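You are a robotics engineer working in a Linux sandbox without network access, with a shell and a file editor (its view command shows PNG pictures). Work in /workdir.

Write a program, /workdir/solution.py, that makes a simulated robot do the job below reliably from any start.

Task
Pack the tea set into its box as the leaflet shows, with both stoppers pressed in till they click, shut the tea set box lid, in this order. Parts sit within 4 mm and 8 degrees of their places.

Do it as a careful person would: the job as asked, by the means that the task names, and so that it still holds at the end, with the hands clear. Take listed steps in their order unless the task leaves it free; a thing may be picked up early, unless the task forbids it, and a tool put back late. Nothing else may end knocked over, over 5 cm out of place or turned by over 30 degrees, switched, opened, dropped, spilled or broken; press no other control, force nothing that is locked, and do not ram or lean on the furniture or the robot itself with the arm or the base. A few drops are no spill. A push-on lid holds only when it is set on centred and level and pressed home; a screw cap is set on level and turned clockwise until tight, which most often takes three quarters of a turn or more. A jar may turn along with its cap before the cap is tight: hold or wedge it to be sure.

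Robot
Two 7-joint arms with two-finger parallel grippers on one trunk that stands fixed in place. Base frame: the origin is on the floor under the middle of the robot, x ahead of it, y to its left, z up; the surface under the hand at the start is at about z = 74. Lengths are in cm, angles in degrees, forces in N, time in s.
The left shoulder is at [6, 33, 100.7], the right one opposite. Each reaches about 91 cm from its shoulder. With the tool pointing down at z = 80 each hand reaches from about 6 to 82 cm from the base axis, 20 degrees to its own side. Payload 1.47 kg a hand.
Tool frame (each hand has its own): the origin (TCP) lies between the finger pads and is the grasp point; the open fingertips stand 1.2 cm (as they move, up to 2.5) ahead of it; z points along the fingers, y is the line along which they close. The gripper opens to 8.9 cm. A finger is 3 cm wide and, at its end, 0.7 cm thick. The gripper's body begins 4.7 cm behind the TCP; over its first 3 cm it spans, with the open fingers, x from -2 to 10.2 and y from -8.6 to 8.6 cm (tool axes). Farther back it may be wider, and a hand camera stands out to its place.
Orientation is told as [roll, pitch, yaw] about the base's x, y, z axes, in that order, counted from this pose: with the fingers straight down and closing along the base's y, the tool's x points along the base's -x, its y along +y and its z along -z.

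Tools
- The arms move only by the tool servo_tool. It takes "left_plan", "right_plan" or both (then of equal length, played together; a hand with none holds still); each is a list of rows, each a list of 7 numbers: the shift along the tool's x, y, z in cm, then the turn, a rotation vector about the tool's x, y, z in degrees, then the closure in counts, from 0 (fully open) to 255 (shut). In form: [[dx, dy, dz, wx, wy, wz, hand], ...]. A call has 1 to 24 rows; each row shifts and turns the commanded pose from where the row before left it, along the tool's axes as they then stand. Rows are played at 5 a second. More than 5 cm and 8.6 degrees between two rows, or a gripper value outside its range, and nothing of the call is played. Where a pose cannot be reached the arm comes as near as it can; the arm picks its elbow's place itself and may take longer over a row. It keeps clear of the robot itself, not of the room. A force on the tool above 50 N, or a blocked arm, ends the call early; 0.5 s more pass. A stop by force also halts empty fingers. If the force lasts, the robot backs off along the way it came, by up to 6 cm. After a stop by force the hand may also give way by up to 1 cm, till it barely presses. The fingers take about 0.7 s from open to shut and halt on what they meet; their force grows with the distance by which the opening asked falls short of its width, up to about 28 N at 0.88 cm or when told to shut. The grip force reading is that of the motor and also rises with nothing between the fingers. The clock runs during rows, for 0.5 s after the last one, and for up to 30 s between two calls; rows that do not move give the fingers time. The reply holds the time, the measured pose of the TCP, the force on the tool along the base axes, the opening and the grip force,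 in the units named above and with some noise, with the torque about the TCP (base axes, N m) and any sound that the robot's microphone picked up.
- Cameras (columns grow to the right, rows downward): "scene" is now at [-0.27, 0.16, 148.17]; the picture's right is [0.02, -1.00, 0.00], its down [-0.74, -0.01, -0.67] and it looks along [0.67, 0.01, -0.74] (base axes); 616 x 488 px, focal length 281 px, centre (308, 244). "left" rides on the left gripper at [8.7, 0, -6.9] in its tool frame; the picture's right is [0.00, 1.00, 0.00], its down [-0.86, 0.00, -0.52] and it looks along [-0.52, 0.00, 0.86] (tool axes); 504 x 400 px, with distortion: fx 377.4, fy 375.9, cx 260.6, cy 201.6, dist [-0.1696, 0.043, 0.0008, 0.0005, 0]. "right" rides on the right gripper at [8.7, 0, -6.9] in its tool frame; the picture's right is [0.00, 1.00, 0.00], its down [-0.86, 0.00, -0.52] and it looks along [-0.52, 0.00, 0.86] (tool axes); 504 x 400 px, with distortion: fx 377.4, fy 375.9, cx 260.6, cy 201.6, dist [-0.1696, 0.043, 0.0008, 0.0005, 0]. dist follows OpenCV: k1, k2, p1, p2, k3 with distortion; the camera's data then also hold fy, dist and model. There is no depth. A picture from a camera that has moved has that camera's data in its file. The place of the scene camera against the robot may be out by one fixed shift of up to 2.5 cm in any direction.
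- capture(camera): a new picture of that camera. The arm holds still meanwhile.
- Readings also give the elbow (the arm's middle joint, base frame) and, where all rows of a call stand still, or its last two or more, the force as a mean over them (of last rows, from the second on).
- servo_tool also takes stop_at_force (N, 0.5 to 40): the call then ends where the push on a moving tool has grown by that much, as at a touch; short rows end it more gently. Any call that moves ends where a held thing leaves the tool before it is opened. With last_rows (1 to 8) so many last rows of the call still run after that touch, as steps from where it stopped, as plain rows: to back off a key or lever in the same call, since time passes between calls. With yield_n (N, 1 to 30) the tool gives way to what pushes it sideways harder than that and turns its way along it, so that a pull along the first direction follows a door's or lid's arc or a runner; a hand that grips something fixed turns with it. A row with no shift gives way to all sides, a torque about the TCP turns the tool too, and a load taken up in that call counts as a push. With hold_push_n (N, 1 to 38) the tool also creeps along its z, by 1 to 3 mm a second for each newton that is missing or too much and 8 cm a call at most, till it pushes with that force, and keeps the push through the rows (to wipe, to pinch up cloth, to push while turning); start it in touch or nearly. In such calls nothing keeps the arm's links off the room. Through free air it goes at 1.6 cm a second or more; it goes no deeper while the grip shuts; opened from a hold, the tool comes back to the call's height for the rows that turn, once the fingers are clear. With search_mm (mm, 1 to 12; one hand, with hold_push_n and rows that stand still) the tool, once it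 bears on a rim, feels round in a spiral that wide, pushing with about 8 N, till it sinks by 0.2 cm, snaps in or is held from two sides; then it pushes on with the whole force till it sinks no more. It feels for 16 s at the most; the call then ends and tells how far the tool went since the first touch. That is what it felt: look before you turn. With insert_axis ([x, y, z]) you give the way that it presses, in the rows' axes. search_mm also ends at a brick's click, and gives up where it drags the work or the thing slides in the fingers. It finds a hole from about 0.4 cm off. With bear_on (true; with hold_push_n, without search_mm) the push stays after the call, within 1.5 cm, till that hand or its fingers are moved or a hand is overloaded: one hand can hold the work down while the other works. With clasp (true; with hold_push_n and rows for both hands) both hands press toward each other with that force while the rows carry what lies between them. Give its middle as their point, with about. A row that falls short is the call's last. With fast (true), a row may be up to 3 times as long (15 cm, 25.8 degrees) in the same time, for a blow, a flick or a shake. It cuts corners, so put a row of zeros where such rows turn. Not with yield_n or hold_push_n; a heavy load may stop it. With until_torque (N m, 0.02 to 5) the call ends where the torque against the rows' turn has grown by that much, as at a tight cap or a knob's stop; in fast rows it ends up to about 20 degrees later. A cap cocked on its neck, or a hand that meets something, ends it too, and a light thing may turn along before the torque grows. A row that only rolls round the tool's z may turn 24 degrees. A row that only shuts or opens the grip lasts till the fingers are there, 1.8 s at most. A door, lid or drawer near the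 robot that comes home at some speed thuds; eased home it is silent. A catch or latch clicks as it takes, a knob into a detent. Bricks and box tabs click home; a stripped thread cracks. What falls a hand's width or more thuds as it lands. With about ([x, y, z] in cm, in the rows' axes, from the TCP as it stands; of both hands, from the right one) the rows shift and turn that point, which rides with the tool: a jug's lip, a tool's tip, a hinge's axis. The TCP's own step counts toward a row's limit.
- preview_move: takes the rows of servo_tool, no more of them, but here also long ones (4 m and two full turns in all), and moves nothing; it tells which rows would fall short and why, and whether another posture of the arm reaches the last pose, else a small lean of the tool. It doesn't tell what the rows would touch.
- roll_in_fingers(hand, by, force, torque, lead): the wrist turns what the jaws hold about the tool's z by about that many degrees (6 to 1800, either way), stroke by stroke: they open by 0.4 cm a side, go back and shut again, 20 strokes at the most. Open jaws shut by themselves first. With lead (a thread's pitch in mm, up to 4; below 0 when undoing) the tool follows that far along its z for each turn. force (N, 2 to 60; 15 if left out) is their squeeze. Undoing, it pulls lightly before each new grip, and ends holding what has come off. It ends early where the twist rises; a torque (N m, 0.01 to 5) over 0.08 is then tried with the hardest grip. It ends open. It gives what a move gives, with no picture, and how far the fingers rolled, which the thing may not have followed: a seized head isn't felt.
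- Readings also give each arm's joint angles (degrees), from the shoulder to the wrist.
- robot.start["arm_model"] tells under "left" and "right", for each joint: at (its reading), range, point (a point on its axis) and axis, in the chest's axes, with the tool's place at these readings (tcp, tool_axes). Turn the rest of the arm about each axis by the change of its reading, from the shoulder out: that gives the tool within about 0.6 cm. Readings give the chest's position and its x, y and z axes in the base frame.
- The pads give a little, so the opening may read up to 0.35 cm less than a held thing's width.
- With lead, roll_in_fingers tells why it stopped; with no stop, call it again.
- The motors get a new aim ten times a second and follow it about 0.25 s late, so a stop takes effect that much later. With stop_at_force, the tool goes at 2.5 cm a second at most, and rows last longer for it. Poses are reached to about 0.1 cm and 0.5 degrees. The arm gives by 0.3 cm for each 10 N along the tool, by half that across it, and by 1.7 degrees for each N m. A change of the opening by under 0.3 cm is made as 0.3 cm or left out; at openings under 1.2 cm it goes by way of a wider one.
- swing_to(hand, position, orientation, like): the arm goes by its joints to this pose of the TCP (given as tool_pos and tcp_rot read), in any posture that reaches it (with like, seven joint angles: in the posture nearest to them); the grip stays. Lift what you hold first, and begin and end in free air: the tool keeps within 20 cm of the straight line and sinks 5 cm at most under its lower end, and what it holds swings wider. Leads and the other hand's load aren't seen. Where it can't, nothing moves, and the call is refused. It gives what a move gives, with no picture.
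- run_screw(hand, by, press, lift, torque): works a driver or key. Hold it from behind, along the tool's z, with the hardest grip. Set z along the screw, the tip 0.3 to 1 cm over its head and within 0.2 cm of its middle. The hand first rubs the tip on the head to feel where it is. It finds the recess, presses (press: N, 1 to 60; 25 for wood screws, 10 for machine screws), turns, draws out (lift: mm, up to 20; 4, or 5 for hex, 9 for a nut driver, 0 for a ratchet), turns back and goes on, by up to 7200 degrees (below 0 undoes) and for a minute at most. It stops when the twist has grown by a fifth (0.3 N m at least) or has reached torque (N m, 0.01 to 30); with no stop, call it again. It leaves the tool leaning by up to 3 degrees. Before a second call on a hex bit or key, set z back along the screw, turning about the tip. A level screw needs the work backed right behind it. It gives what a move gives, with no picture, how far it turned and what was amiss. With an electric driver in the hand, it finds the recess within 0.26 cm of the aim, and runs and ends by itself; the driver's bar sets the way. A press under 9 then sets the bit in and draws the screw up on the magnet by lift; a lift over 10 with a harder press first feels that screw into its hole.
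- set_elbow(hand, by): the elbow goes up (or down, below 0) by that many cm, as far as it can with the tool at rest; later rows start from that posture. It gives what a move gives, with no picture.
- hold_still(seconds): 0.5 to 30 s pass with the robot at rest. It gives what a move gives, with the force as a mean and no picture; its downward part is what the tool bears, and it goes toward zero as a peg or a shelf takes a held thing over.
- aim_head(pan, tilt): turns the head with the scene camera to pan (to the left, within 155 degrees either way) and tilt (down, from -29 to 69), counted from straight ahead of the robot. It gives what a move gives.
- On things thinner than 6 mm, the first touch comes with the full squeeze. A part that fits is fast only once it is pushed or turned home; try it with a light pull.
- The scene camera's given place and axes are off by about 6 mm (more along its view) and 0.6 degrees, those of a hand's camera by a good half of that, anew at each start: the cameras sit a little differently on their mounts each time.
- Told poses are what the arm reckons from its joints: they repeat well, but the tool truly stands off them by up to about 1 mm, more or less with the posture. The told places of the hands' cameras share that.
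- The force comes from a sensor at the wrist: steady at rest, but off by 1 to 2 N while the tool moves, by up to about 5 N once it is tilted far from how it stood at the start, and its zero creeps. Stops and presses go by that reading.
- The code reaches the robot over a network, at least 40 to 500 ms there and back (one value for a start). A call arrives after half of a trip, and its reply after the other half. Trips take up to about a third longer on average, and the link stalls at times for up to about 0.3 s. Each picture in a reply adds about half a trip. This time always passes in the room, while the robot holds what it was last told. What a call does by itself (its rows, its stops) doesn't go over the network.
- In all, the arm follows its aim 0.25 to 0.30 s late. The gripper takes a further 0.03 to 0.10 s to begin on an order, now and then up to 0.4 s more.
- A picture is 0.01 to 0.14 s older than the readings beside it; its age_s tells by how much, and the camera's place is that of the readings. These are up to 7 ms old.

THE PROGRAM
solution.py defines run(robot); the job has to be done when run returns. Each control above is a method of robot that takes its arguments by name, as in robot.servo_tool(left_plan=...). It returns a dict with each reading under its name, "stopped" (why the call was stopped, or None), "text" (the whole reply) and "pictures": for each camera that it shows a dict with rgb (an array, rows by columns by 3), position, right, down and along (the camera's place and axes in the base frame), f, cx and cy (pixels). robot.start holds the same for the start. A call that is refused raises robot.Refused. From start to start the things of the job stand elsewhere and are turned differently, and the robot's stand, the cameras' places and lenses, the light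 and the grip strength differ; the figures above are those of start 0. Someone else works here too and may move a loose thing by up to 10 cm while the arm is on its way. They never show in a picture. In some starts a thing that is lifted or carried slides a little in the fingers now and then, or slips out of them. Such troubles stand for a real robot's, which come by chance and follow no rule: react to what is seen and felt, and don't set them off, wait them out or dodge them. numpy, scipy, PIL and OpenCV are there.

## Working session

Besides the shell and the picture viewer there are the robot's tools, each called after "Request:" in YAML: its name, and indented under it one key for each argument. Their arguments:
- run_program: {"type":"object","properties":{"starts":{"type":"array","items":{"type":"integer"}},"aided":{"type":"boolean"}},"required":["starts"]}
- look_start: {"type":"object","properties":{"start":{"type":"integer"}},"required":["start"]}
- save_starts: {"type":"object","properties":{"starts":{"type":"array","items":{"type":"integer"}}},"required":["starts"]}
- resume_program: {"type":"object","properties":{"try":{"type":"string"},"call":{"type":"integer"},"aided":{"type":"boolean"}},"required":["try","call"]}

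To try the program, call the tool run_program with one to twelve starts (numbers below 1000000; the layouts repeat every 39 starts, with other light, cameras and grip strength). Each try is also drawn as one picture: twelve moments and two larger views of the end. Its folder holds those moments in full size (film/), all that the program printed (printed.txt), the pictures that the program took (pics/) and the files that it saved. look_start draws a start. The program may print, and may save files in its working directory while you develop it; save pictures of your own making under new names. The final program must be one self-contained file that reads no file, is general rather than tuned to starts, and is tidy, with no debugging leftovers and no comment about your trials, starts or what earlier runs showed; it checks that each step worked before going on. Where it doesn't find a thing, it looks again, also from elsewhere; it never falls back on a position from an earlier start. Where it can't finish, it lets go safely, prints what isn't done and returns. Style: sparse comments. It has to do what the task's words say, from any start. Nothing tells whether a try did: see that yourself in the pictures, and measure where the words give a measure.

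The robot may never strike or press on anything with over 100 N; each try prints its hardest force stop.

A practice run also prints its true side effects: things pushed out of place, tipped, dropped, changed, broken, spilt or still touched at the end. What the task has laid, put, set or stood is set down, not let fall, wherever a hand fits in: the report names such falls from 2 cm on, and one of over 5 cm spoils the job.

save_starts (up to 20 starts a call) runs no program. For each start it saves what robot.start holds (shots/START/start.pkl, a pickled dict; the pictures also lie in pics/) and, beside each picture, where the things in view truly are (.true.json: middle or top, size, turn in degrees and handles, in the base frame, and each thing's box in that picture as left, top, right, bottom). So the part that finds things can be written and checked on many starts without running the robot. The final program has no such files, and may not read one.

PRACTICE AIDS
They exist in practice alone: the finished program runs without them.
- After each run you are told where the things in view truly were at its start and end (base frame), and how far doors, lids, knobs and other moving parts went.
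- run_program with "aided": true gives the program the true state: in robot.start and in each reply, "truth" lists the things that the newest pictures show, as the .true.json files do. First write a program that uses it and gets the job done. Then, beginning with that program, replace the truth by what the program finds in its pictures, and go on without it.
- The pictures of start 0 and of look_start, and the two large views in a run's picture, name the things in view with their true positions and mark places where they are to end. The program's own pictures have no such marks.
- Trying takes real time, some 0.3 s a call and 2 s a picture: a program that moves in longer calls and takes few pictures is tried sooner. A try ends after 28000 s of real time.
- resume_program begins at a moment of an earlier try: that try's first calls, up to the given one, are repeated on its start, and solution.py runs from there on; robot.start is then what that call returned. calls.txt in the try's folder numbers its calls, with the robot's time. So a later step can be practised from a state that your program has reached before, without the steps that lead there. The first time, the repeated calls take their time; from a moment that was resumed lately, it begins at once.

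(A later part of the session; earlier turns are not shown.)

View /workdir/dev/v.png

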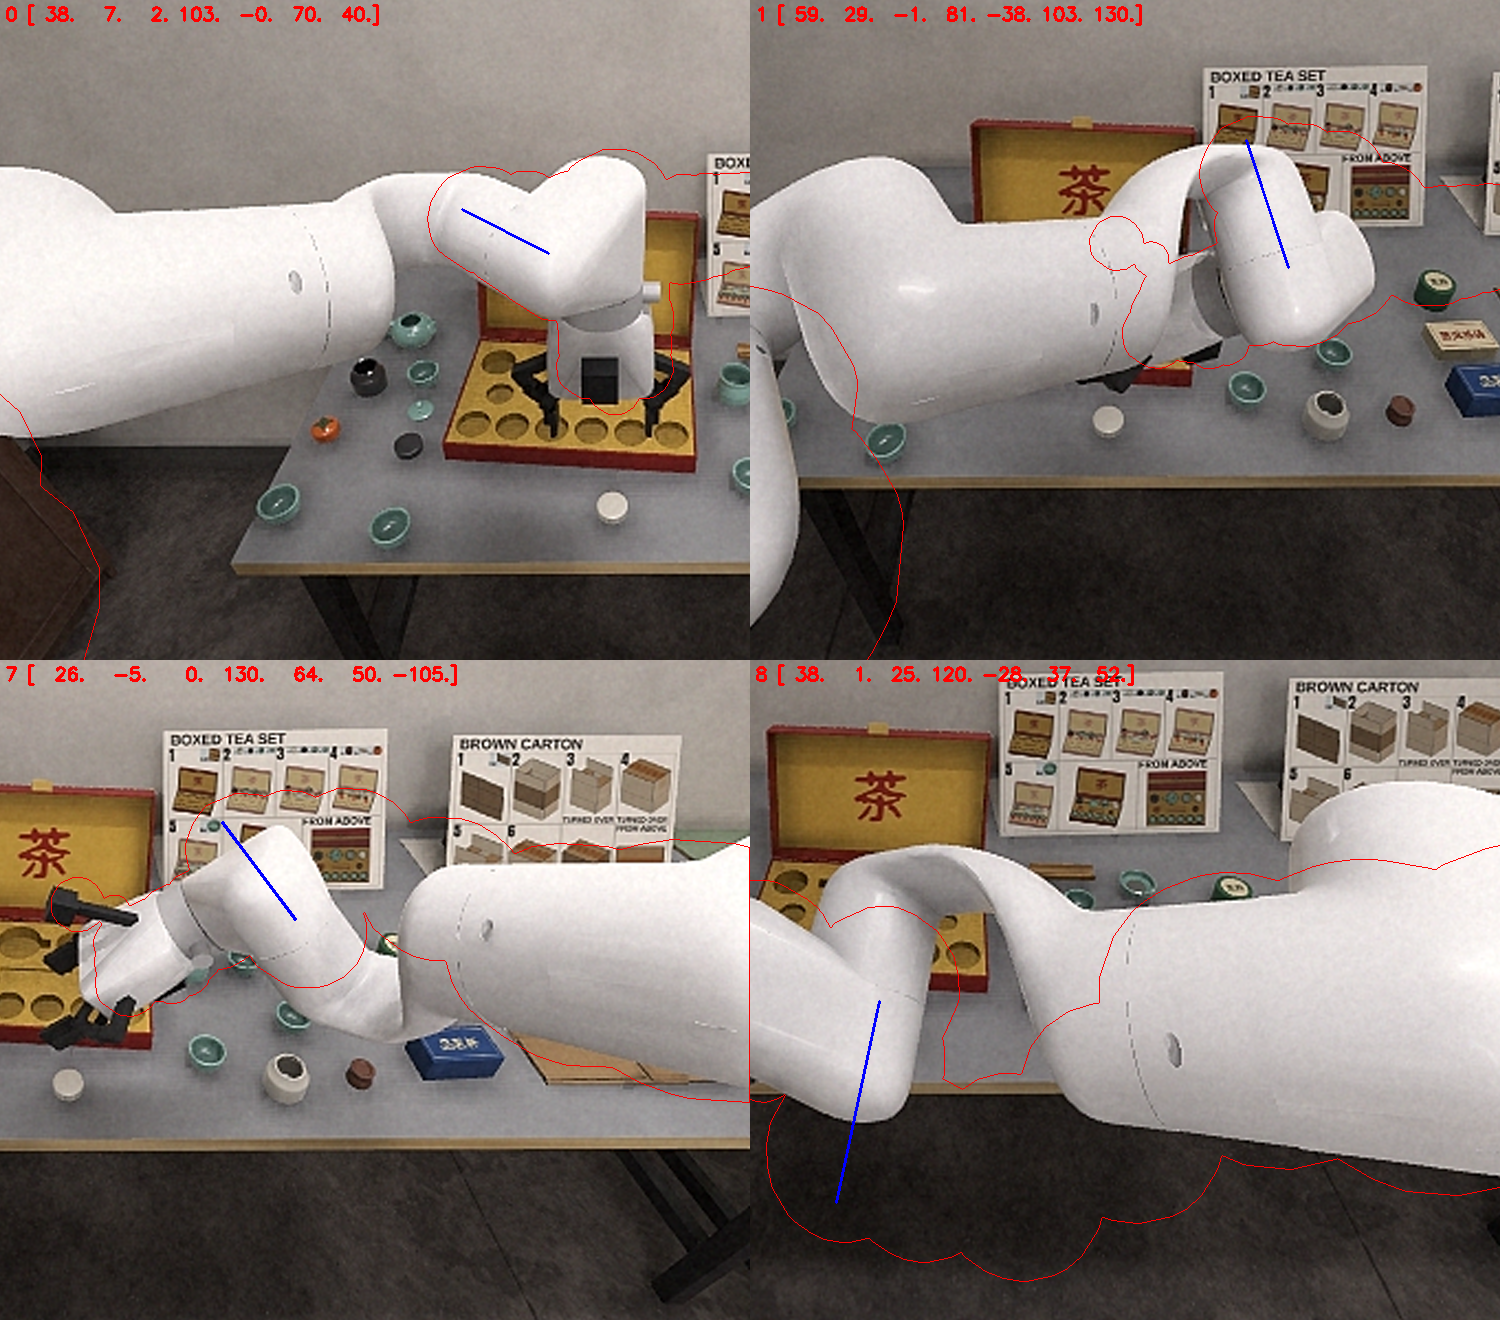

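```bash
cd /workdir; cat src/b_arm.py; ls dev; cat dev/c45.py
```

```text
# ---------------------------------------------------------------- the arms

CAMERA = np.array([[0, -0.856, -0.517, 8.7], [1, 0, 0, 0], [0, -0.517, 0.856, -6.9], [0, 0, 0, 1]])


def tip_ahead(opening):
    return float(np.interp(opening, [0, 1.88, 3.68, 5.4, 7.2, OPEN], [2.45, 2.52, 2.45, 2.21, 1.8, 1.21]))


def finger_balls(opening):
    """Balls (x, y, z, radius) that fill both fingers, in the tool frame."""
    y, tip = opening / 2, tip_ahead(opening)
    elbow = np.array([np.interp(opening, [0, 3.7, OPEN], [4.0, 5.6, 7.4]), tip - 7.6])
    knuckle = np.array([y + 1.2, tip - 4.7])
    balls = [(x, y + 0.35, tip - h, 0.38) for x in (-1.25, 0, 1.25) for h in (0.35, 1.3, 2.4, 3.6)]
    balls += [(x, y + 0.85, tip - h, 0.42) for x in (-0.5, 0.5) for h in (1.25, 2.2, 3.2)]
    balls += [(x, *knuckle, 1.0) for x in (-0.6, 0.6)]
    balls += [(0, *(knuckle + elbow) / 2, 1.5), (0, *elbow, 1.7)]
    return np.r_[balls, np.multiply(balls, [1, -1, 1, 1])]


BODY_BALLS = np.array([(0.2, y, -7.2, 3.1) for y in (-2.6, 0, 2.6)] +
                      [(0, y, z, 4.0) for y in (-1.4, 1.4) for z in (-10.5, -13.5)] +
                      [(0, 0, z, 4.9) for z in (-17, -21, -25)] +
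                      [(-4.6, 0, -9.3, 2.4), (-4.6, 0, -11.2, 2.4), (9.2, 0, -8.5, 2.5), (6.3, 0, -10.5, 1.6)])
# (joint, place along the axis of the joint before it, place along its own axis, radius)
LINK_BALLS = np.array([(3, 0, y, 6.3) for y in (-4, 4)] + [(5, d, 0, 5.4) for d in (-34, -29, -24, -19.5)] +
                      [(5, -14.5, 4, 4), (5, -10, 7, 3.8), (5, -5, 7.5, 3.8), (5, 0, 7.3, 4.3), (5, 0, 3, 4.4), (5, 0, -1, 4.6)])


class Chain:
    """Kinematics of one arm, solved for the posture with the elbow up."""

    def __init__(self, start, side):
        model = start['arm_model'][side]
        chest = frame(start['chest position'])
        chest[:3, :3] = np.transpose(start['chest axes'])
        self.rest, self.range = np.radians(model['at']), np.radians(model['range'])
        self.points = apply(chest, model['point'])
        self.axes = np.array(model['axis']) @ chest[:3, :3].T
        self.axes /= norm(self.axes)[:, None]
        self.cross = np.array([np.cross(np.eye(3), a) for a in self.axes])
        self.tcp = apply(chest, model['tcp'])
        self.tool = Rotation.from_matrix(chest[:3, :3] @ np.transpose(model['tool_axes'])).as_matrix()
        self.shoulder = self.points[0]

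    def forward(self, q):
        turn = (q - self.rest)[..., None, None]
        steps = np.eye(3) + np.sin(turn) * self.cross + (1 - np.cos(turn)) * (self.cross @ self.cross)
        R, t = np.tile(np.eye(3), (len(q), 1, 1)), np.zeros((len(q), 3))
        points, axes = np.empty((2, len(q), 7, 3))
        for i in range(7):
            points[:, i], axes[:, i] = R @ self.points[i] + t, R @ self.axes[i]
            R = R @ steps[:, i]
            t = points[:, i] - R @ self.points[i]
        return R @ self.tcp + t, R @ self.tool, points, axes

    def azimuth(self, states):
        wrist = backed_off(states, 24.7)[..., :3] - self.shoulder
        return np.degrees(np.arctan2(wrist[..., 1], np.maximum(wrist[..., 0], 3)))

    def unwound(self, states):
        """The same states, with the heading that the last joint can reach without a full turn."""
        states, azimuth = np.array(states, float), self.azimuth(states)
        states[..., 3] = azimuth + wrap(states[..., 3] - azimuth)
        return states

    def guess(self, states, T):
        upper, fore, offset = 29.77, 35.12, 7.6
        azimuth = self.azimuth(states)
        wrist = T[:, :3, 3] - 24.7 * T[:, :3, 2] - self.shoulder
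        lean = np.arctan2(T[:, 0, 2] * cos(azimuth) + T[:, 1, 2] * sin(azimuth), -T[:, 2, 2])
        out, up = norm(wrist[:, :2]) - offset * np.cos(lean), wrist[:, 2] - offset * np.sin(lean)
        d = np.clip(np.hypot(out, up), 14, 64)
        q = np.zeros((len(T), 7))
        q[:, 0] = np.radians(azimuth) * self.axes[0, 2]
        q[:, 1] = np.arctan2(out, up) - np.arccos((upper**2 + d**2 - fore**2) / (2 * upper * d)) - 0.177
        q[:, 3] = np.pi + 0.4 - np.arccos((upper**2 + fore**2 - d**2) / (2 * upper * fore))
        q[:, 5] = np.pi - lean - q[:, 1] - q[:, 3]
        q[:, 6] = np.radians(azimuth - states[:, 3]) * np.sign(self.axes[6] @ self.tool[:, 2])
        return q

    def solve(self, states):
        """Joint angles for the states, and whether each is well within the arm's range."""
        T = tool_frame(states)
        q = self.guess(states, T)
        for _ in range(10):
            tcp, R, points, axes = self.forward(q)
            error = np.c_[(T[:, :3, 3] - tcp) / 30,
                          Rotation.from_matrix(T[:, :3, :3] @ R.transpose(0, 2, 1)).as_rotvec()]
            if np.abs(error).max() < 1e-3:
                break
            J = np.concatenate([np.cross(axes, tcp[:, None] - points) / 30, axes], 2)
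            J[:, 2] = 0
            step = np.linalg.solve(J @ J.transpose(0, 2, 1) + 5e-4 * np.eye(7), J @ error[..., None])[..., 0]
            q += step * np.minimum(1, 0.5 / (np.abs(step).max(1, keepdims=True) + 1e-9))
        inside = (q > self.range[:, 0] + 0.12) & (q < self.range[:, 1] - 0.12)
        return q, (norm(error) < 0.005) & inside.all(1) & (q[:, 3] > 0.62) & (q[:, 5] > 0.2)

    def balls(self, q):
        """Balls that fill the links."""
        _, _, points, axes = self.forward(q)
        joint = LINK_BALLS[:, 0].astype(int)
        along, aside, radii = LINK_BALLS[:, 1:].T
        return points[:, joint] + along[:, None] * axes[:, joint - 1] + aside[:, None] * axes[:, joint], radii

    def sweep(self, a, b):
        """Joint angles and tool poses on a swing from one (joints, pose) to another."""
        count = 2 + int(norm((b[0] - a[0]) * [70, 70, 50, 55, 30, 30, 14]) / 1.5)
        share = np.linspace(0, 1, count)[:, None]
        q = a[0] + share * (b[0] - a[0])
        tcp, R = self.forward(q)[:2]
        poses = np.tile(np.eye(4), (count, 1, 1))
        poses[:, :3, :3] = R
        poses[:, :3, 3] = tcp + (1 - share) * (a[1][:3, 3] - tcp[0]) + share * (b[1][:3, 3] - tcp[-1])
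        return q, poses


class Arm:
    def __init__(self, robot, side):
        self.robot, self.side, self.reading = robot, side, robot.start
        self.chain = Chain(robot.start, side)
        self.home = np.array([28, 48 * SIDES[side], 112, 10 * SIDES[side], 10.0])
        self.aimed, self.opening, self.load, self.trail = self.pose, OPEN, None, []
        self.sounds, self.bumped = '', False
        self.eye, self.balance, self.wide_view = np.zeros(6), np.zeros(2), None

    def read(self, name):
        return np.array(self.reading[f'{self.side}_{name}'], float)

    @property
    def pose(self):
        T = frame(self.read('tool_pos'))
        T[:3, :3] = Rotation.from_euler('xyz', self.read('tcp_rot'), degrees=True).as_matrix() @ DOWN
        return T

    @property
    def state(self):
        T = self.pose
        return self.chain.unwound([*T[:3, 3], bearing(T[:2, 1]) + 90, np.degrees(np.arctan2(T[2, 0], -T[2, 2]))])

    @property
    def posture(self):
        return np.radians(self.read('joint angles')), self.pose

    def wrench(self, about):
        """The force on the tool, and its torque about a point in N cm."""
        force = self.read('wrist_force')
        return np.array([force, 100 * self.read('moment') + np.cross(self.pose[:3, 3] - about, force)])

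    def posture_at(self, state):
        return self.chain.solve(state[None])[0][0], tool_frame(state)

    def balls(self, posture):
        """The room that the arm takes up."""
        links, radii = self.chain.balls(posture[0][None])
        hand = np.r_[BODY_BALLS, [(0, y, -2, 4) for y in (-2.5, 2.5)]]
        return np.r_[np.c_[links[0], radii + 1.5], np.c_[apply(posture[1], hand[:, :3]), hand[:, 3] + 1.5]]

    def take_in(self, reply):
        self.reading = reply
        self.sounds += ''.join(line for line in reply['text'].splitlines() if line.startswith('heard'))
        return reply['stopped']

    def heard(self, sound):
        """Whether this sound has come since the last asking."""
        sounds, self.sounds = self.sounds, ''
        return sound in sounds

    def swing(self, posture, halvings=3):
        """Move by the joints or, after a bump, gently in rows. Gives the reason if the move was stopped."""
        joints, T = posture
        steps = list(zip(*self.chain.sweep(self.posture, posture)))
        self.trail.append(self.state)
        if self.bumped or not halvings:
            stopped = self.follow([pose for _, pose in steps[1:]] + [T], stop_at_force=12)
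        else:
            try:
                stopped = self.take_in(self.robot.swing_to(
                    hand=self.side, position=T[:3, 3].tolist(), like=np.degrees(joints).tolist(),
                    orientation=Rotation.from_matrix(T[:3, :3] @ DOWN).as_euler('xyz', degrees=True).tolist()))
            except self.robot.Refused:
                return self.swing(steps[len(steps) // 2], halvings - 1) or self.swing(posture, halvings - 1)
            self.aimed = self.pose if stopped else T
        self.bumped = False
        return stopped

    def back_off(self):
        """After a bump, go a little way back toward where the swing began."""
        back, self.aimed, self.bumped = (self.trail[-1] - self.state)[:3], self.pose, True
        self.follow([frame(back * share * min(1, 4 / (norm(back) + 0.01))) @ self.pose for share in (0.3, 0.6, 1)], stop_at_force=12)

    def play(self, rows, **options):
        closure = float(np.clip(255 * (1 - self.opening / OPEN), 0, 255))
        plan = [[*map(float, row), closure] for row in rows]
        if stopped := self.take_in(self.robot.servo_tool(**{f'{self.side}_plan': plan}, **options)):
            self.aimed = self.pose
        return stopped

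    def follow(self, poses, **options):
        """Move through the poses. Gives the reason if the move was stopped."""
        for first in range(0, len(poses), 23):
            rows = []
            for goal in poses[first:first + 23]:
                row = twist(inverse(self.aimed) @ goal)
                rows.append(row / max(1, norm(row[:3]) / 4.9, norm(row[3:]) / 8.5))
                self.aimed = self.aimed @ frame(rows[-1][:3], rows[-1][3:])
            if stopped := self.play(rows + [np.zeros(6)], **options):
                return stopped
            if norm(twist(inverse(self.aimed) @ self.pose) * [1, 1, 1, 0.2, 0.2, 0.2]) > 0.6:
                self.aimed = self.pose
        return None

    def line(self, goal, step=1.0, **options):
        return self.follow(tool_frame(between(self.state, self.chain.unwound(goal), step, 4)), **options)

    def align(self, goal):
        """Come to rest exactly at the goal."""
        for _ in range(2):
            if stopped := self.line(goal):
                return stopped
            if norm(twist(inverse(self.aimed) @ self.pose) * [1, 1, 1, 0.1, 0.1, 0.1]) < 0.13:
                break
            self.play(np.zeros((1, 6)))
            self.aimed = self.pose
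        return None

    def grip(self, opening):
        if abs(opening - self.opening) > 0.01:
            self.opening = opening
            self.play(np.zeros((1, 6)))

    def let_go(self):
        self.grip(min(self.opening + SQUEEZE + LEEWAY, OPEN))
        self.load = None
        self.line(shifted(self.state, UP * HOVER))

    def holds_load(self):
        return self.load is not None and self.read('opening') > self.opening + 0.3

    def look(self):
        view = View(self.robot.capture(camera=self.side)['pictures'][self.side], self.balance)
        view.mount(self.eye)
        balls = finger_balls(float(self.read('opening')))
        view.cover_balls(apply(self.pose, balls[:, :3]), balls[:, 3] + 0.15)
        return view
armv.py
b1.py
b2.py
b3.py
b4.py
b5.py
b6.py
b7.py
b8.py
ba.py
ba2.py
body_173.py
body_pet.py
body_ref.py
build.sh
c1.py
c10.py
c11.py
c12.py
c13.py
c14.py
c15.py
c16.py
c17.py
c18.py
c19.py
c2.py
c20.py
c21.py
c22.py
c23.py
c24.py
c25.py
c25b.py
c26.py
c27.py
c28.py
c29.py
c3.py
c30.py
c31.py
c32.py
c33.py
c34.py
c35.py
c36.py
c37.py
c38.py
c39.py
c4.py
c40.py
c41.py
c42.py
c43.py
c44.py
c45.py
c5.py
c6.py
c7.py
c8.py
c9.py
cal0.pkl
cam.py
close.py
col.py
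crop.py
cturn.py
d1.py
d2.py
d3.py
d4.py
d5.py
d6.py
d7.py
d8.py
data.py
e1.py
e2.py
ed.py
ed1.py
ev.sh
exp_common.py
fa.py
fa_all.txt
fa_new.txt
fa_old.txt
false.png
fb.py
feat.py
feat2.py
feat3.py
fin.py
flip.py
gr.py
gr2.py
grid.py
inject.py
k0.py
kin.py
la.py
lay.py
lay2.py
lay3.py
lib0.py
load.py
lv.py
m0.png
m1.png
m2.png
m3.png
miss.png
mk.py
mkclose.py
mkexp.py
mkset.py
mock.out
mock.py
mont.py
mont2.py
ortho.py
pics.py
pit2.py
pl.py
pl2.py
pot2.py
potset.py
prof.py
prof2.py
pset.py
pt.py
pt2.py
py
q1.py
q2.py
q3.py
q4.py
q5.py
replay.py
resume.py
sc.py
sc2.py
show.py
side.py
side2.py
sl.pkl
sl.py
sl2.py
sstat.py
st1.py
stubs.py
sumrun.py
t.py
t1.py
t2.py
t3.py
t4.py
t69.py
tany.py
tany2.py
tbox.py
tclose.py
tclose2.py
tdet.py
tgrip.py
thead.py
tlid.py
tlid3.py
tlid4.py
tlid5.py
tlid6.py
tlip.py
tlip2.py
tload.py
tno.py
tplan.py
tpolar.py
tr.sh
trace.py
treach.py
ts2.py
tscene.py
tscoop.py
tsit.py
tt.pkl
tt.py
tt2.py
tt3.py
tturn.py
tworld.py
ty1.py
ty2.py
ty3.py
v.png
v1.py
v2.png
v_lid.png
w1.py
yaw.pkl
yawset.py
yawtest.py
from ed import *
cut(B, "    def balls(self, q):", "    def sweep(self", '''    def balls(self, q):
        """Balls that fill the links."""
        _, _, points, axes = self.forward(q)
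        joint = LINK_BALLS[:, 0].astype(int)
        along, aside, radii = LINK_BALLS[:, 1:].T
        return points[:, joint] + along[:, None] * axes[:, joint - 1] + aside[:, None] * axes[:, joint], radii

''')
sub(B, '''

class Chain:''', '''# (joint, place along the axis of the joint before it, place along its own axis, radius)
LINK_BALLS = np.array([(3, 0, y, 6.3) for y in (-4, 4)] + [(5, d, 0, 5.4) for d in (-34, -29, -24, -19.5)] +
                      [(5, -14.5, 4, 4), (5, -10, 7, 3.8), (5, -5, 7.5, 3.8), (5, 0, 7.3, 4.3), (5, 0, 3, 4.4), (5, 0, -1, 4.6)])


class Chain:''')
```

```bash
cd /workdir; cat dev/armv.py; cat dev/q5.py; cat dev/ed.py; cat dev/build.sh
```

```text
from pics import *
import sys
st=pickle.load(open('/workdir/shots/3/start.pkl','rb'));D=pickle.load(open('/workdir/runs/061_start3/arm.pkl','rb'));ims=[]
for i in map(int,sys.argv[1:]):
    side,q,T,pic=D[i];ch=Chain(st,side);v=View(pic);q=np.radians(q)[None];c,r=ch.balls(q);c=c[0];k=2.2
    im=cv2.resize(pic['rgb'][...,::-1],None,fx=k,fy=k,interpolation=cv2.INTER_CUBIC)
    mask=np.zeros(im.shape[:2],np.uint8)
    hb=np.r_[np.c_[c,r],np.c_[apply(T,BODY_BALLS[:,:3]),BODY_BALLS[:,3]]]
    sph=Rotation.random(300,random_state=0).apply([0,0,1.])
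    for b in hb: cv2.fillConvexPoly(mask,cv2.convexHull((v.project(b[:3]+b[3]*sph)*k).astype(np.int32)),1)
    cv2.drawContours(im,cv2.findContours(mask,cv2.RETR_LIST,cv2.CHAIN_APPROX_NONE)[0],-1,(0,0,255),1)
    _,_,pts,ax=ch.forward(q)
    for j in (3,5): cv2.line(im,*(tuple((v.project(pts[0,j]+d*ax[0,j])*k).astype(int).tolist()) for d in (0,10)),(255,0,0),2)
    x,y=np.clip(v.project(pts[0,5]*0.6+pts[0,3]*0.4)*k,(375,330),(616*k-375,488*k-330)).astype(int);im=im[y-330:y+330,x-375:x+375].copy()
    cv2.putText(im,'%d %s'%(i,np.degrees(q[0]).round()),(5,20),0,0.6,(0,0,255),2);ims.append(im)
sheet(ims,2)
from replay import *
import sys
run,c=sys.argv[1],int(sys.argv[2])
a0,P=state_at(run,c-1);a1,_=state_at(run,c)
i=[k for k in (0,1) if norm(a0.arms[k].pose-a1.arms[k].pose).max()>0.1][0]
arm=a0.arms[i];q,poses=arm.chain.sweep(arm.posture,a1.arms[i].posture);w=a0.world
print('plan joints',np.degrees(arm.chain.solve(a1.arms[i].state[None])[0][0]).round())
L=inverse(lid_frame(w.box,w.angle))
for j,T in list(zip(q,poses))[::max(1,len(q)//22)]:
    c_,r=arm.chain.balls(j[None]);pts=arm.chain.forward(j[None])[2][0]
    g=np.array([w.gaps(c_[:,k:k+1],r[k:k+1],TRUNK[:0]+0 if 0 else TRUNK+[0,0,-300,0])[0] for k in range(len(r))])
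    hb=hand_balls(arm.opening,None);h=np.array([w.gaps(apply(T,hb[k:k+1,:3])[None],hb[k:k+1,3],TRUNK+[0,0,-300,0])[0] for k in range(len(hb))])
    print(T[:3,3].round(0),'link',g.argmin(),g.min().round(1),'hand',hb[h.argmin(),:3].round(1),h.min().round(1),'lidframe j5',apply(L,pts[5]).round(1),'j6',apply(L,pts[6]).round(1),'el',apply(L,pts[3]).round(0))
def sub(f,a,b,n=1):
    f='/workdir/'+f; s=open(f).read(); assert s.count(a)>=1,(f,a); open(f,'w').write(s.replace(a,b,n))
def cut(f,a,b,new):
    f='/workdir/'+f; s=open(f).read(); i=s.index(a); j=s.index(b,i+1) if b else len(s); open(f,'w').write(s[:i]+new+s[j:])
A,B,C,D,E,F,G,T='src/a_models.py src/b_arm.py src/c_vision.py src/d_scene.py src/e_world.py src/f_plan.py src/g_job.py dev/trace.py'.split()
#!/bin/sh
cd /workdir; cat src/*.py > solution.py; [ "$1" = final ] || cat dev/trace.py >> solution.py; python3 -c "import ast;ast.parse(open('solution.py').read())"
```

```bash
cd /workdir; cat > dev/c46.py <<'EOF'
from ed import *
sub(B, '''        along, aside, radii = LINK_BALLS[:, 1:].T
''', '''        along, aside, radii = LINK_BALLS[:, 1:].T * [[-self.mirror], [self.mirror], [1]]
''')
sub(B, "        self.shoulder = self.points[0]\n", "        self.shoulder, self.mirror = self.points[0], SIDES[side]\n")
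cut(B, "LINK_BALLS = ", "\n\nclass Chain", '''LINK_BALLS = np.array([(3, 0, y, 6.3) for y in (-4, 4)] + [(5, d, 0, 5.4) for d in (-34, -29, -24, -19.5)] +
                      [(5, -14.5, 4, 4), (5, -10, 7, 3.8), (5, -5, 7.5, 3.8), (5, 0, 7.3, 4.3), (5, 0, 3, 4.4),
                       (5, 0, -1, 4.6)])
''')
EOF
cd dev; python3 c46.py; sh build.sh; grep -n "SIDES *=" ../src/*.py; ./py armv.py 0 1 7 8; git -C /workdir status 2>/dev/null | head -3
```

```text
../src/a_models.py:23:SIDES = {'left': 1, 'right': -1}
../src/a_models.py:316:LID_SIDES = [Handle((x * (HALF_X - LID_WALL / 2), y, 0.9), LID_WALL, (0,), True) for x in (1, -1) for y in (9, 12, 15, 19)]
```

View /workdir/dev/v.png

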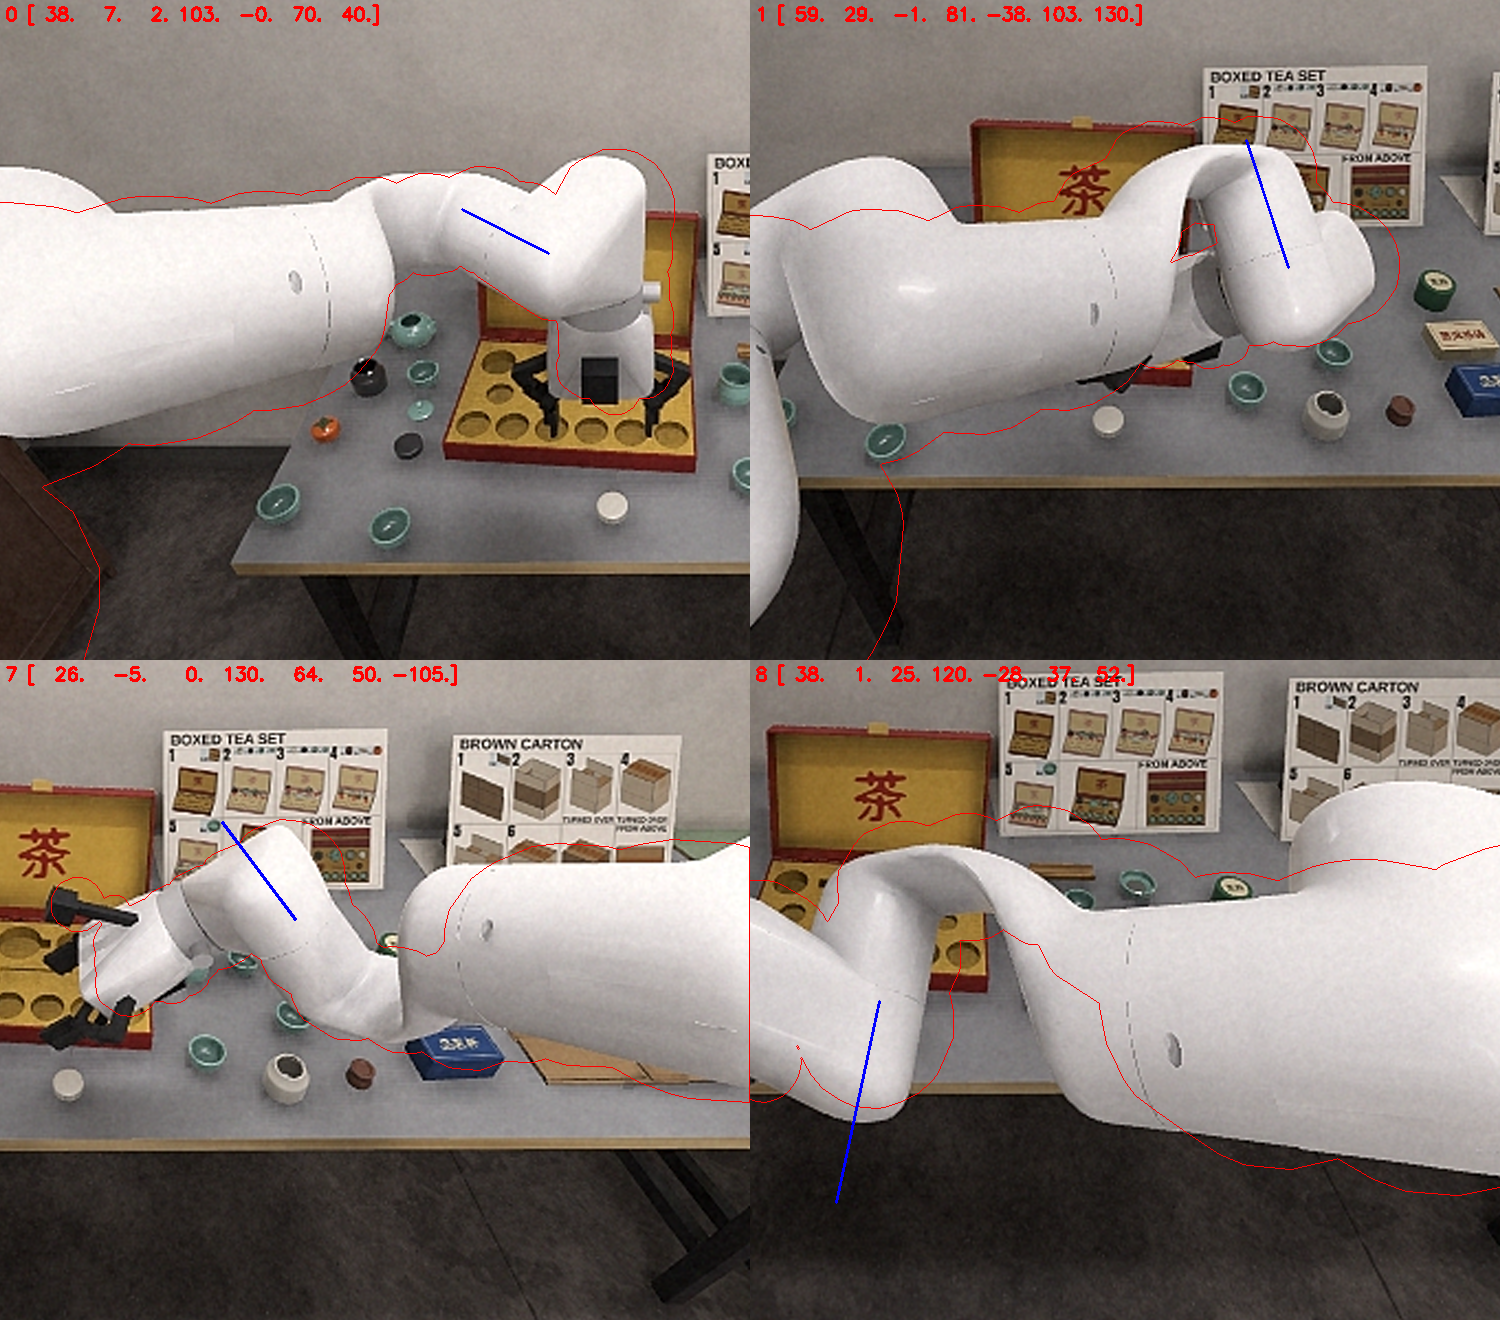

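```bash
cd /workdir; cat > dev/c47.py <<'EOF'
from ed import *
cut(B, "LINK_BALLS = ", "\n\nclass Chain", '''LINK_BALLS = np.array([(2, 0, 8, 6), (2, 0, 18, 6), (3, 0, -5.5, 6.3), (3, 0, 4, 6.3)] +
                      [(5, d, 0, 5.4) for d in (-34, -28, -22.5, -17.5)] +
                      [(5, -13.5, 4, 3.6), (5, -9.5, 6.5, 3.6), (5, -5, 7, 3.6), (5, 0, 6.5, 4.2), (5, 0, 2.5, 4.4),
                       (5, 0, -1, 4.6)])
''')
EOF
cd dev; python3 c47.py; sh build.sh; ./py armv.py 2 3 5 6; ./py q5.py 060_start202 128; grep -n "def robot_balls" -A42 ../src/f_plan.py
```

```text
plan joints [  17.   25.    0.  107.   51.   45. -103.]
[ 49. -36.  88.] link 10 11.3 hand [-1.2  3.1  1.9] 6.2 lidframe j5 [30.6 32.1  5.7] j6 [39.5 24.7  1.6] el [-1. 38. 19.]
[ 50. -34.  87.] link 12 10.1 hand [-1.2  3.1  1.9] 5.6 lidframe j5 [29.5 31.7  4. ] j6 [38.2 24.1 -0.2] el [-2. 39. 18.]
[ 51. -33.  87.] link 12 8.8 hand [-1.2  3.1  1.9] 5.1 lidframe j5 [28.3 31.4  2.4] j6 [36.8 23.5 -1.8] el [-2. 39. 17.]
[ 52. -31.  87.] link 12 7.6 hand [-1.2  3.1  1.9] 4.7 lidframe j5 [27.1 31.   0.8] j6 [35.4 22.9 -3.4] el [-3. 40. 17.]
[ 53. -29.  86.] link 12 6.7 hand [-1.2  3.1  1.9] 4.8 lidframe j5 [25.8 30.6 -0.8] j6 [33.9 22.3 -4.9] el [-4. 40. 16.]
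[ 54. -28.  86.] link 13 5.8 hand [-1.2  3.1  1.9] 5.6 lidframe j5 [24.4 30.3 -2.2] j6 [32.3 21.8 -6.3] el [-4. 41. 15.]
[ 55. -26.  86.] link 13 5.0 hand [-1.2  3.1  1.9] 5.9 lidframe j5 [22.9 30.  -3.6] j6 [30.7 21.4 -7.7] el [-5. 41. 14.]
[ 56. -25.  85.] link 13 4.6 hand [-1.2  3.1  1.9] 5.8 lidframe j5 [21.4 29.7 -4.9] j6 [29.  20.9 -9. ] el [-6. 42. 13.]
[ 56. -23.  85.] link 13 4.6 hand [-1.2  3.1  1.9] 5.7 lidframe j5 [19.8 29.4 -6.1] j6 [ 27.3  20.5 -10.2] el [-7. 42. 13.]
[ 57. -21.  85.] link 13 4.9 hand [ -4.6   0.  -11.2] 5.4 lidframe j5 [18.2 29.2 -7.2] j6 [ 25.5  20.1 -11.3] el [-8. 43. 12.]
[ 58. -20.  85.] link 13 5.5 hand [-4.6  0.  -9.3] 5.5 lidframe j5 [16.6 28.9 -8.2] j6 [ 23.7  19.7 -12.3] el [-8. 43. 12.]
[ 58. -18.  85.] link 13 6.2 hand [-4.6  0.  -9.3] 6.0 lidframe j5 [14.9 28.7 -9.2] j6 [ 21.9  19.4 -13.3] el [-9. 44. 11.]
[ 58. -17.  85.] link 13 6.8 hand [-1.2 -3.1  1.9] 5.4 lidframe j5 [ 13.2  28.5 -10.1] j6 [ 20.   19.1 -14.2] el [-10.  45.  11.]
[ 59. -15.  85.] link 13 7.4 hand [-1.2 -3.1  1.9] 4.9 lidframe j5 [ 11.4  28.3 -10.8] j6 [ 18.1  18.8 -15. ] el [-11.  45.  10.]
[ 59. -13.  85.] link 13 8.0 hand [-1.2 -3.1  1.9] 4.8 lidframe j5 [  9.7  28.2 -11.5] j6 [ 16.1  18.5 -15.7] el [-12.  46.  10.]
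[ 60. -12.  85.] link 13 8.5 hand [-1.2 -3.1  1.9] 5.1 lidframe j5 [  7.9  28.  -12.1] j6 [ 14.2  18.3 -16.3] el [-13.  46.  10.]
[ 60. -10.  85.] link 13 9.0 hand [-1.2 -3.1  1.9] 5.2 lidframe j5 [  6.1  27.9 -12.6] j6 [ 12.2  18.1 -16.8] el [-14.  47.   9.]
[60. -9. 86.] link 13 9.4 hand [-1.2 -3.1  1.9] 5.3 lidframe j5 [  4.3  27.8 -13. ] j6 [ 10.2  17.9 -17.3] el [-15.  47.   9.]
[60. -7. 86.] link 13 9.7 hand [-1.2 -3.1  1.9] 5.4 lidframe j5 [  2.5  27.7 -13.3] j6 [  8.2  17.7 -17.6] el [-16.  48.   9.]
[60. -5. 86.] link 10 9.7 hand [-1.2 -3.1  1.9] 5.5 lidframe j5 [  0.6  27.7 -13.5] j6 [  6.2  17.6 -17.9] el [-16.  49.   9.]
[61. -4. 86.] link 10 9.3 hand [-1.2 -3.1  1.9] 5.7 lidframe j5 [ -1.2  27.6 -13.6] j6 [  4.2  17.4 -18.1] el [-17.  49.   9.]
[61. -2. 86.] link 10 8.8 hand [-1.2 -3.1  1.9] 5.8 lidframe j5 [ -3.   27.6 -13.7] j6 [  2.1  17.3 -18.2] el [-18.  50.   9.]
[61. -1. 86.] link 10 8.3 hand [-1.2 -3.1  1.9] 6.0 lidframe j5 [ -4.8  27.6 -13.6] j6 [  0.1  17.2 -18.1] el [-19.  50.   9.]
[61.  1. 86.] link 10 7.8 hand [-1.2 -3.1  1.9] 6.2 lidframe j5 [ -6.5  27.6 -13.5] j6 [ -1.9  17.2 -18.1] el [-20.  51.   9.]
[61.  2. 87.] link 10 7.2 hand [-1.2 -3.1  1.9] 6.4 lidframe j5 [ -8.3  27.6 -13.3] j6 [ -3.8  17.1 -17.9] el [-21.  52.   9.]
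[61.  4. 87.] link 10 6.6 hand [-1.2 -3.1  1.9] 6.7 lidframe j5 [-10.   27.7 -12.9] j6 [ -5.8  17.  -17.6] el [-21.  52.   9.]
[61.  6. 87.] link 11 5.9 hand [-1.2 -3.1  1.9] 6.9 lidframe j5 [-11.7  27.7 -12.5] j6 [ -7.8  17.  -17.2] el [-22.  53.  10.]
116:    def robot_balls(self, arm):
117-        return np.vstack([TRUNK] + [taken for other, taken in {**self.parked, **self.holds}.items() if other is not arm])
118-
119-    def hand_room(self, arm, poses, opening, load, ignore=None):
120-        balls = hand_balls(opening, load)
121-        return self.world.gaps(apply(poses, balls[:, :3]), balls[:, 3], self.robot_balls(arm), ignore)
122-
123-    def link_room(self, arm, joints, lenience=0):
124-        other_arm = self.robot_balls(arm)[len(TRUNK):] - [0, 0, 0, lenience]
125-        return self.world.gaps(*arm.chain.balls(joints), other_arm) - 1
126-
127-    def room(self, arm, states, opening, load=None, ignore=None, least=0.0):
128-        """The clearance at each state, negative where it collides or is out of reach."""
129-        gap = self.hand_room(arm, tool_frame(states), opening, load, ignore)
130-        free = np.flatnonzero(gap > least)
131-        if len(free):
132-            joints, reached = arm.chain.solve(states[free])
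133-            gap[free] = np.where(reached, np.minimum(gap[free], self.link_room(arm, joints)), -1)
134-        return gap
135-
136-    def route(self, arm, goal):
137-        """Postures from where the arm is to the goal, with a free swing from each to the next."""
138-        ends = np.array([arm.state, arm.chain.unwound(goal)])
139-        stops = [arm.posture, arm.posture_at(ends[1])]
140-
141-        def clearance(joints, poses):
142-            return np.minimum(self.hand_room(arm, poses, arm.opening, arm.load), self.link_room(arm, joints, 2.5))
143-
144-        end_poses = np.array([stop[1] for stop in stops])
145-        slack, margin = clearance(np.array([stop[0] for stop in stops]), end_poses) - 0.15, 1.5
146-
147-        def needed(poses):
148-            away = norm(((poses[:, None] - end_poses) * [4, 4, 4, 1]).reshape(len(poses), 2, 16))
149-            return np.minimum((slack + 0.15 * away).min(1), margin)
150-
151-        def free(a, b):
152-            joints, poses = arm.chain.sweep(a, b)
153-            path = poses[:, :3, 3]
154-            return (norm(path - np.linspace(path[0], path[-1], len(path))).max() < 17
155-                    and path[:, 2].min() > min(path[0, 2], path[-1, 2]) - 4
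156-                    and (clearance(joints, poses) > needed(poses)).all())
157-
158-        if free(*stops):
```

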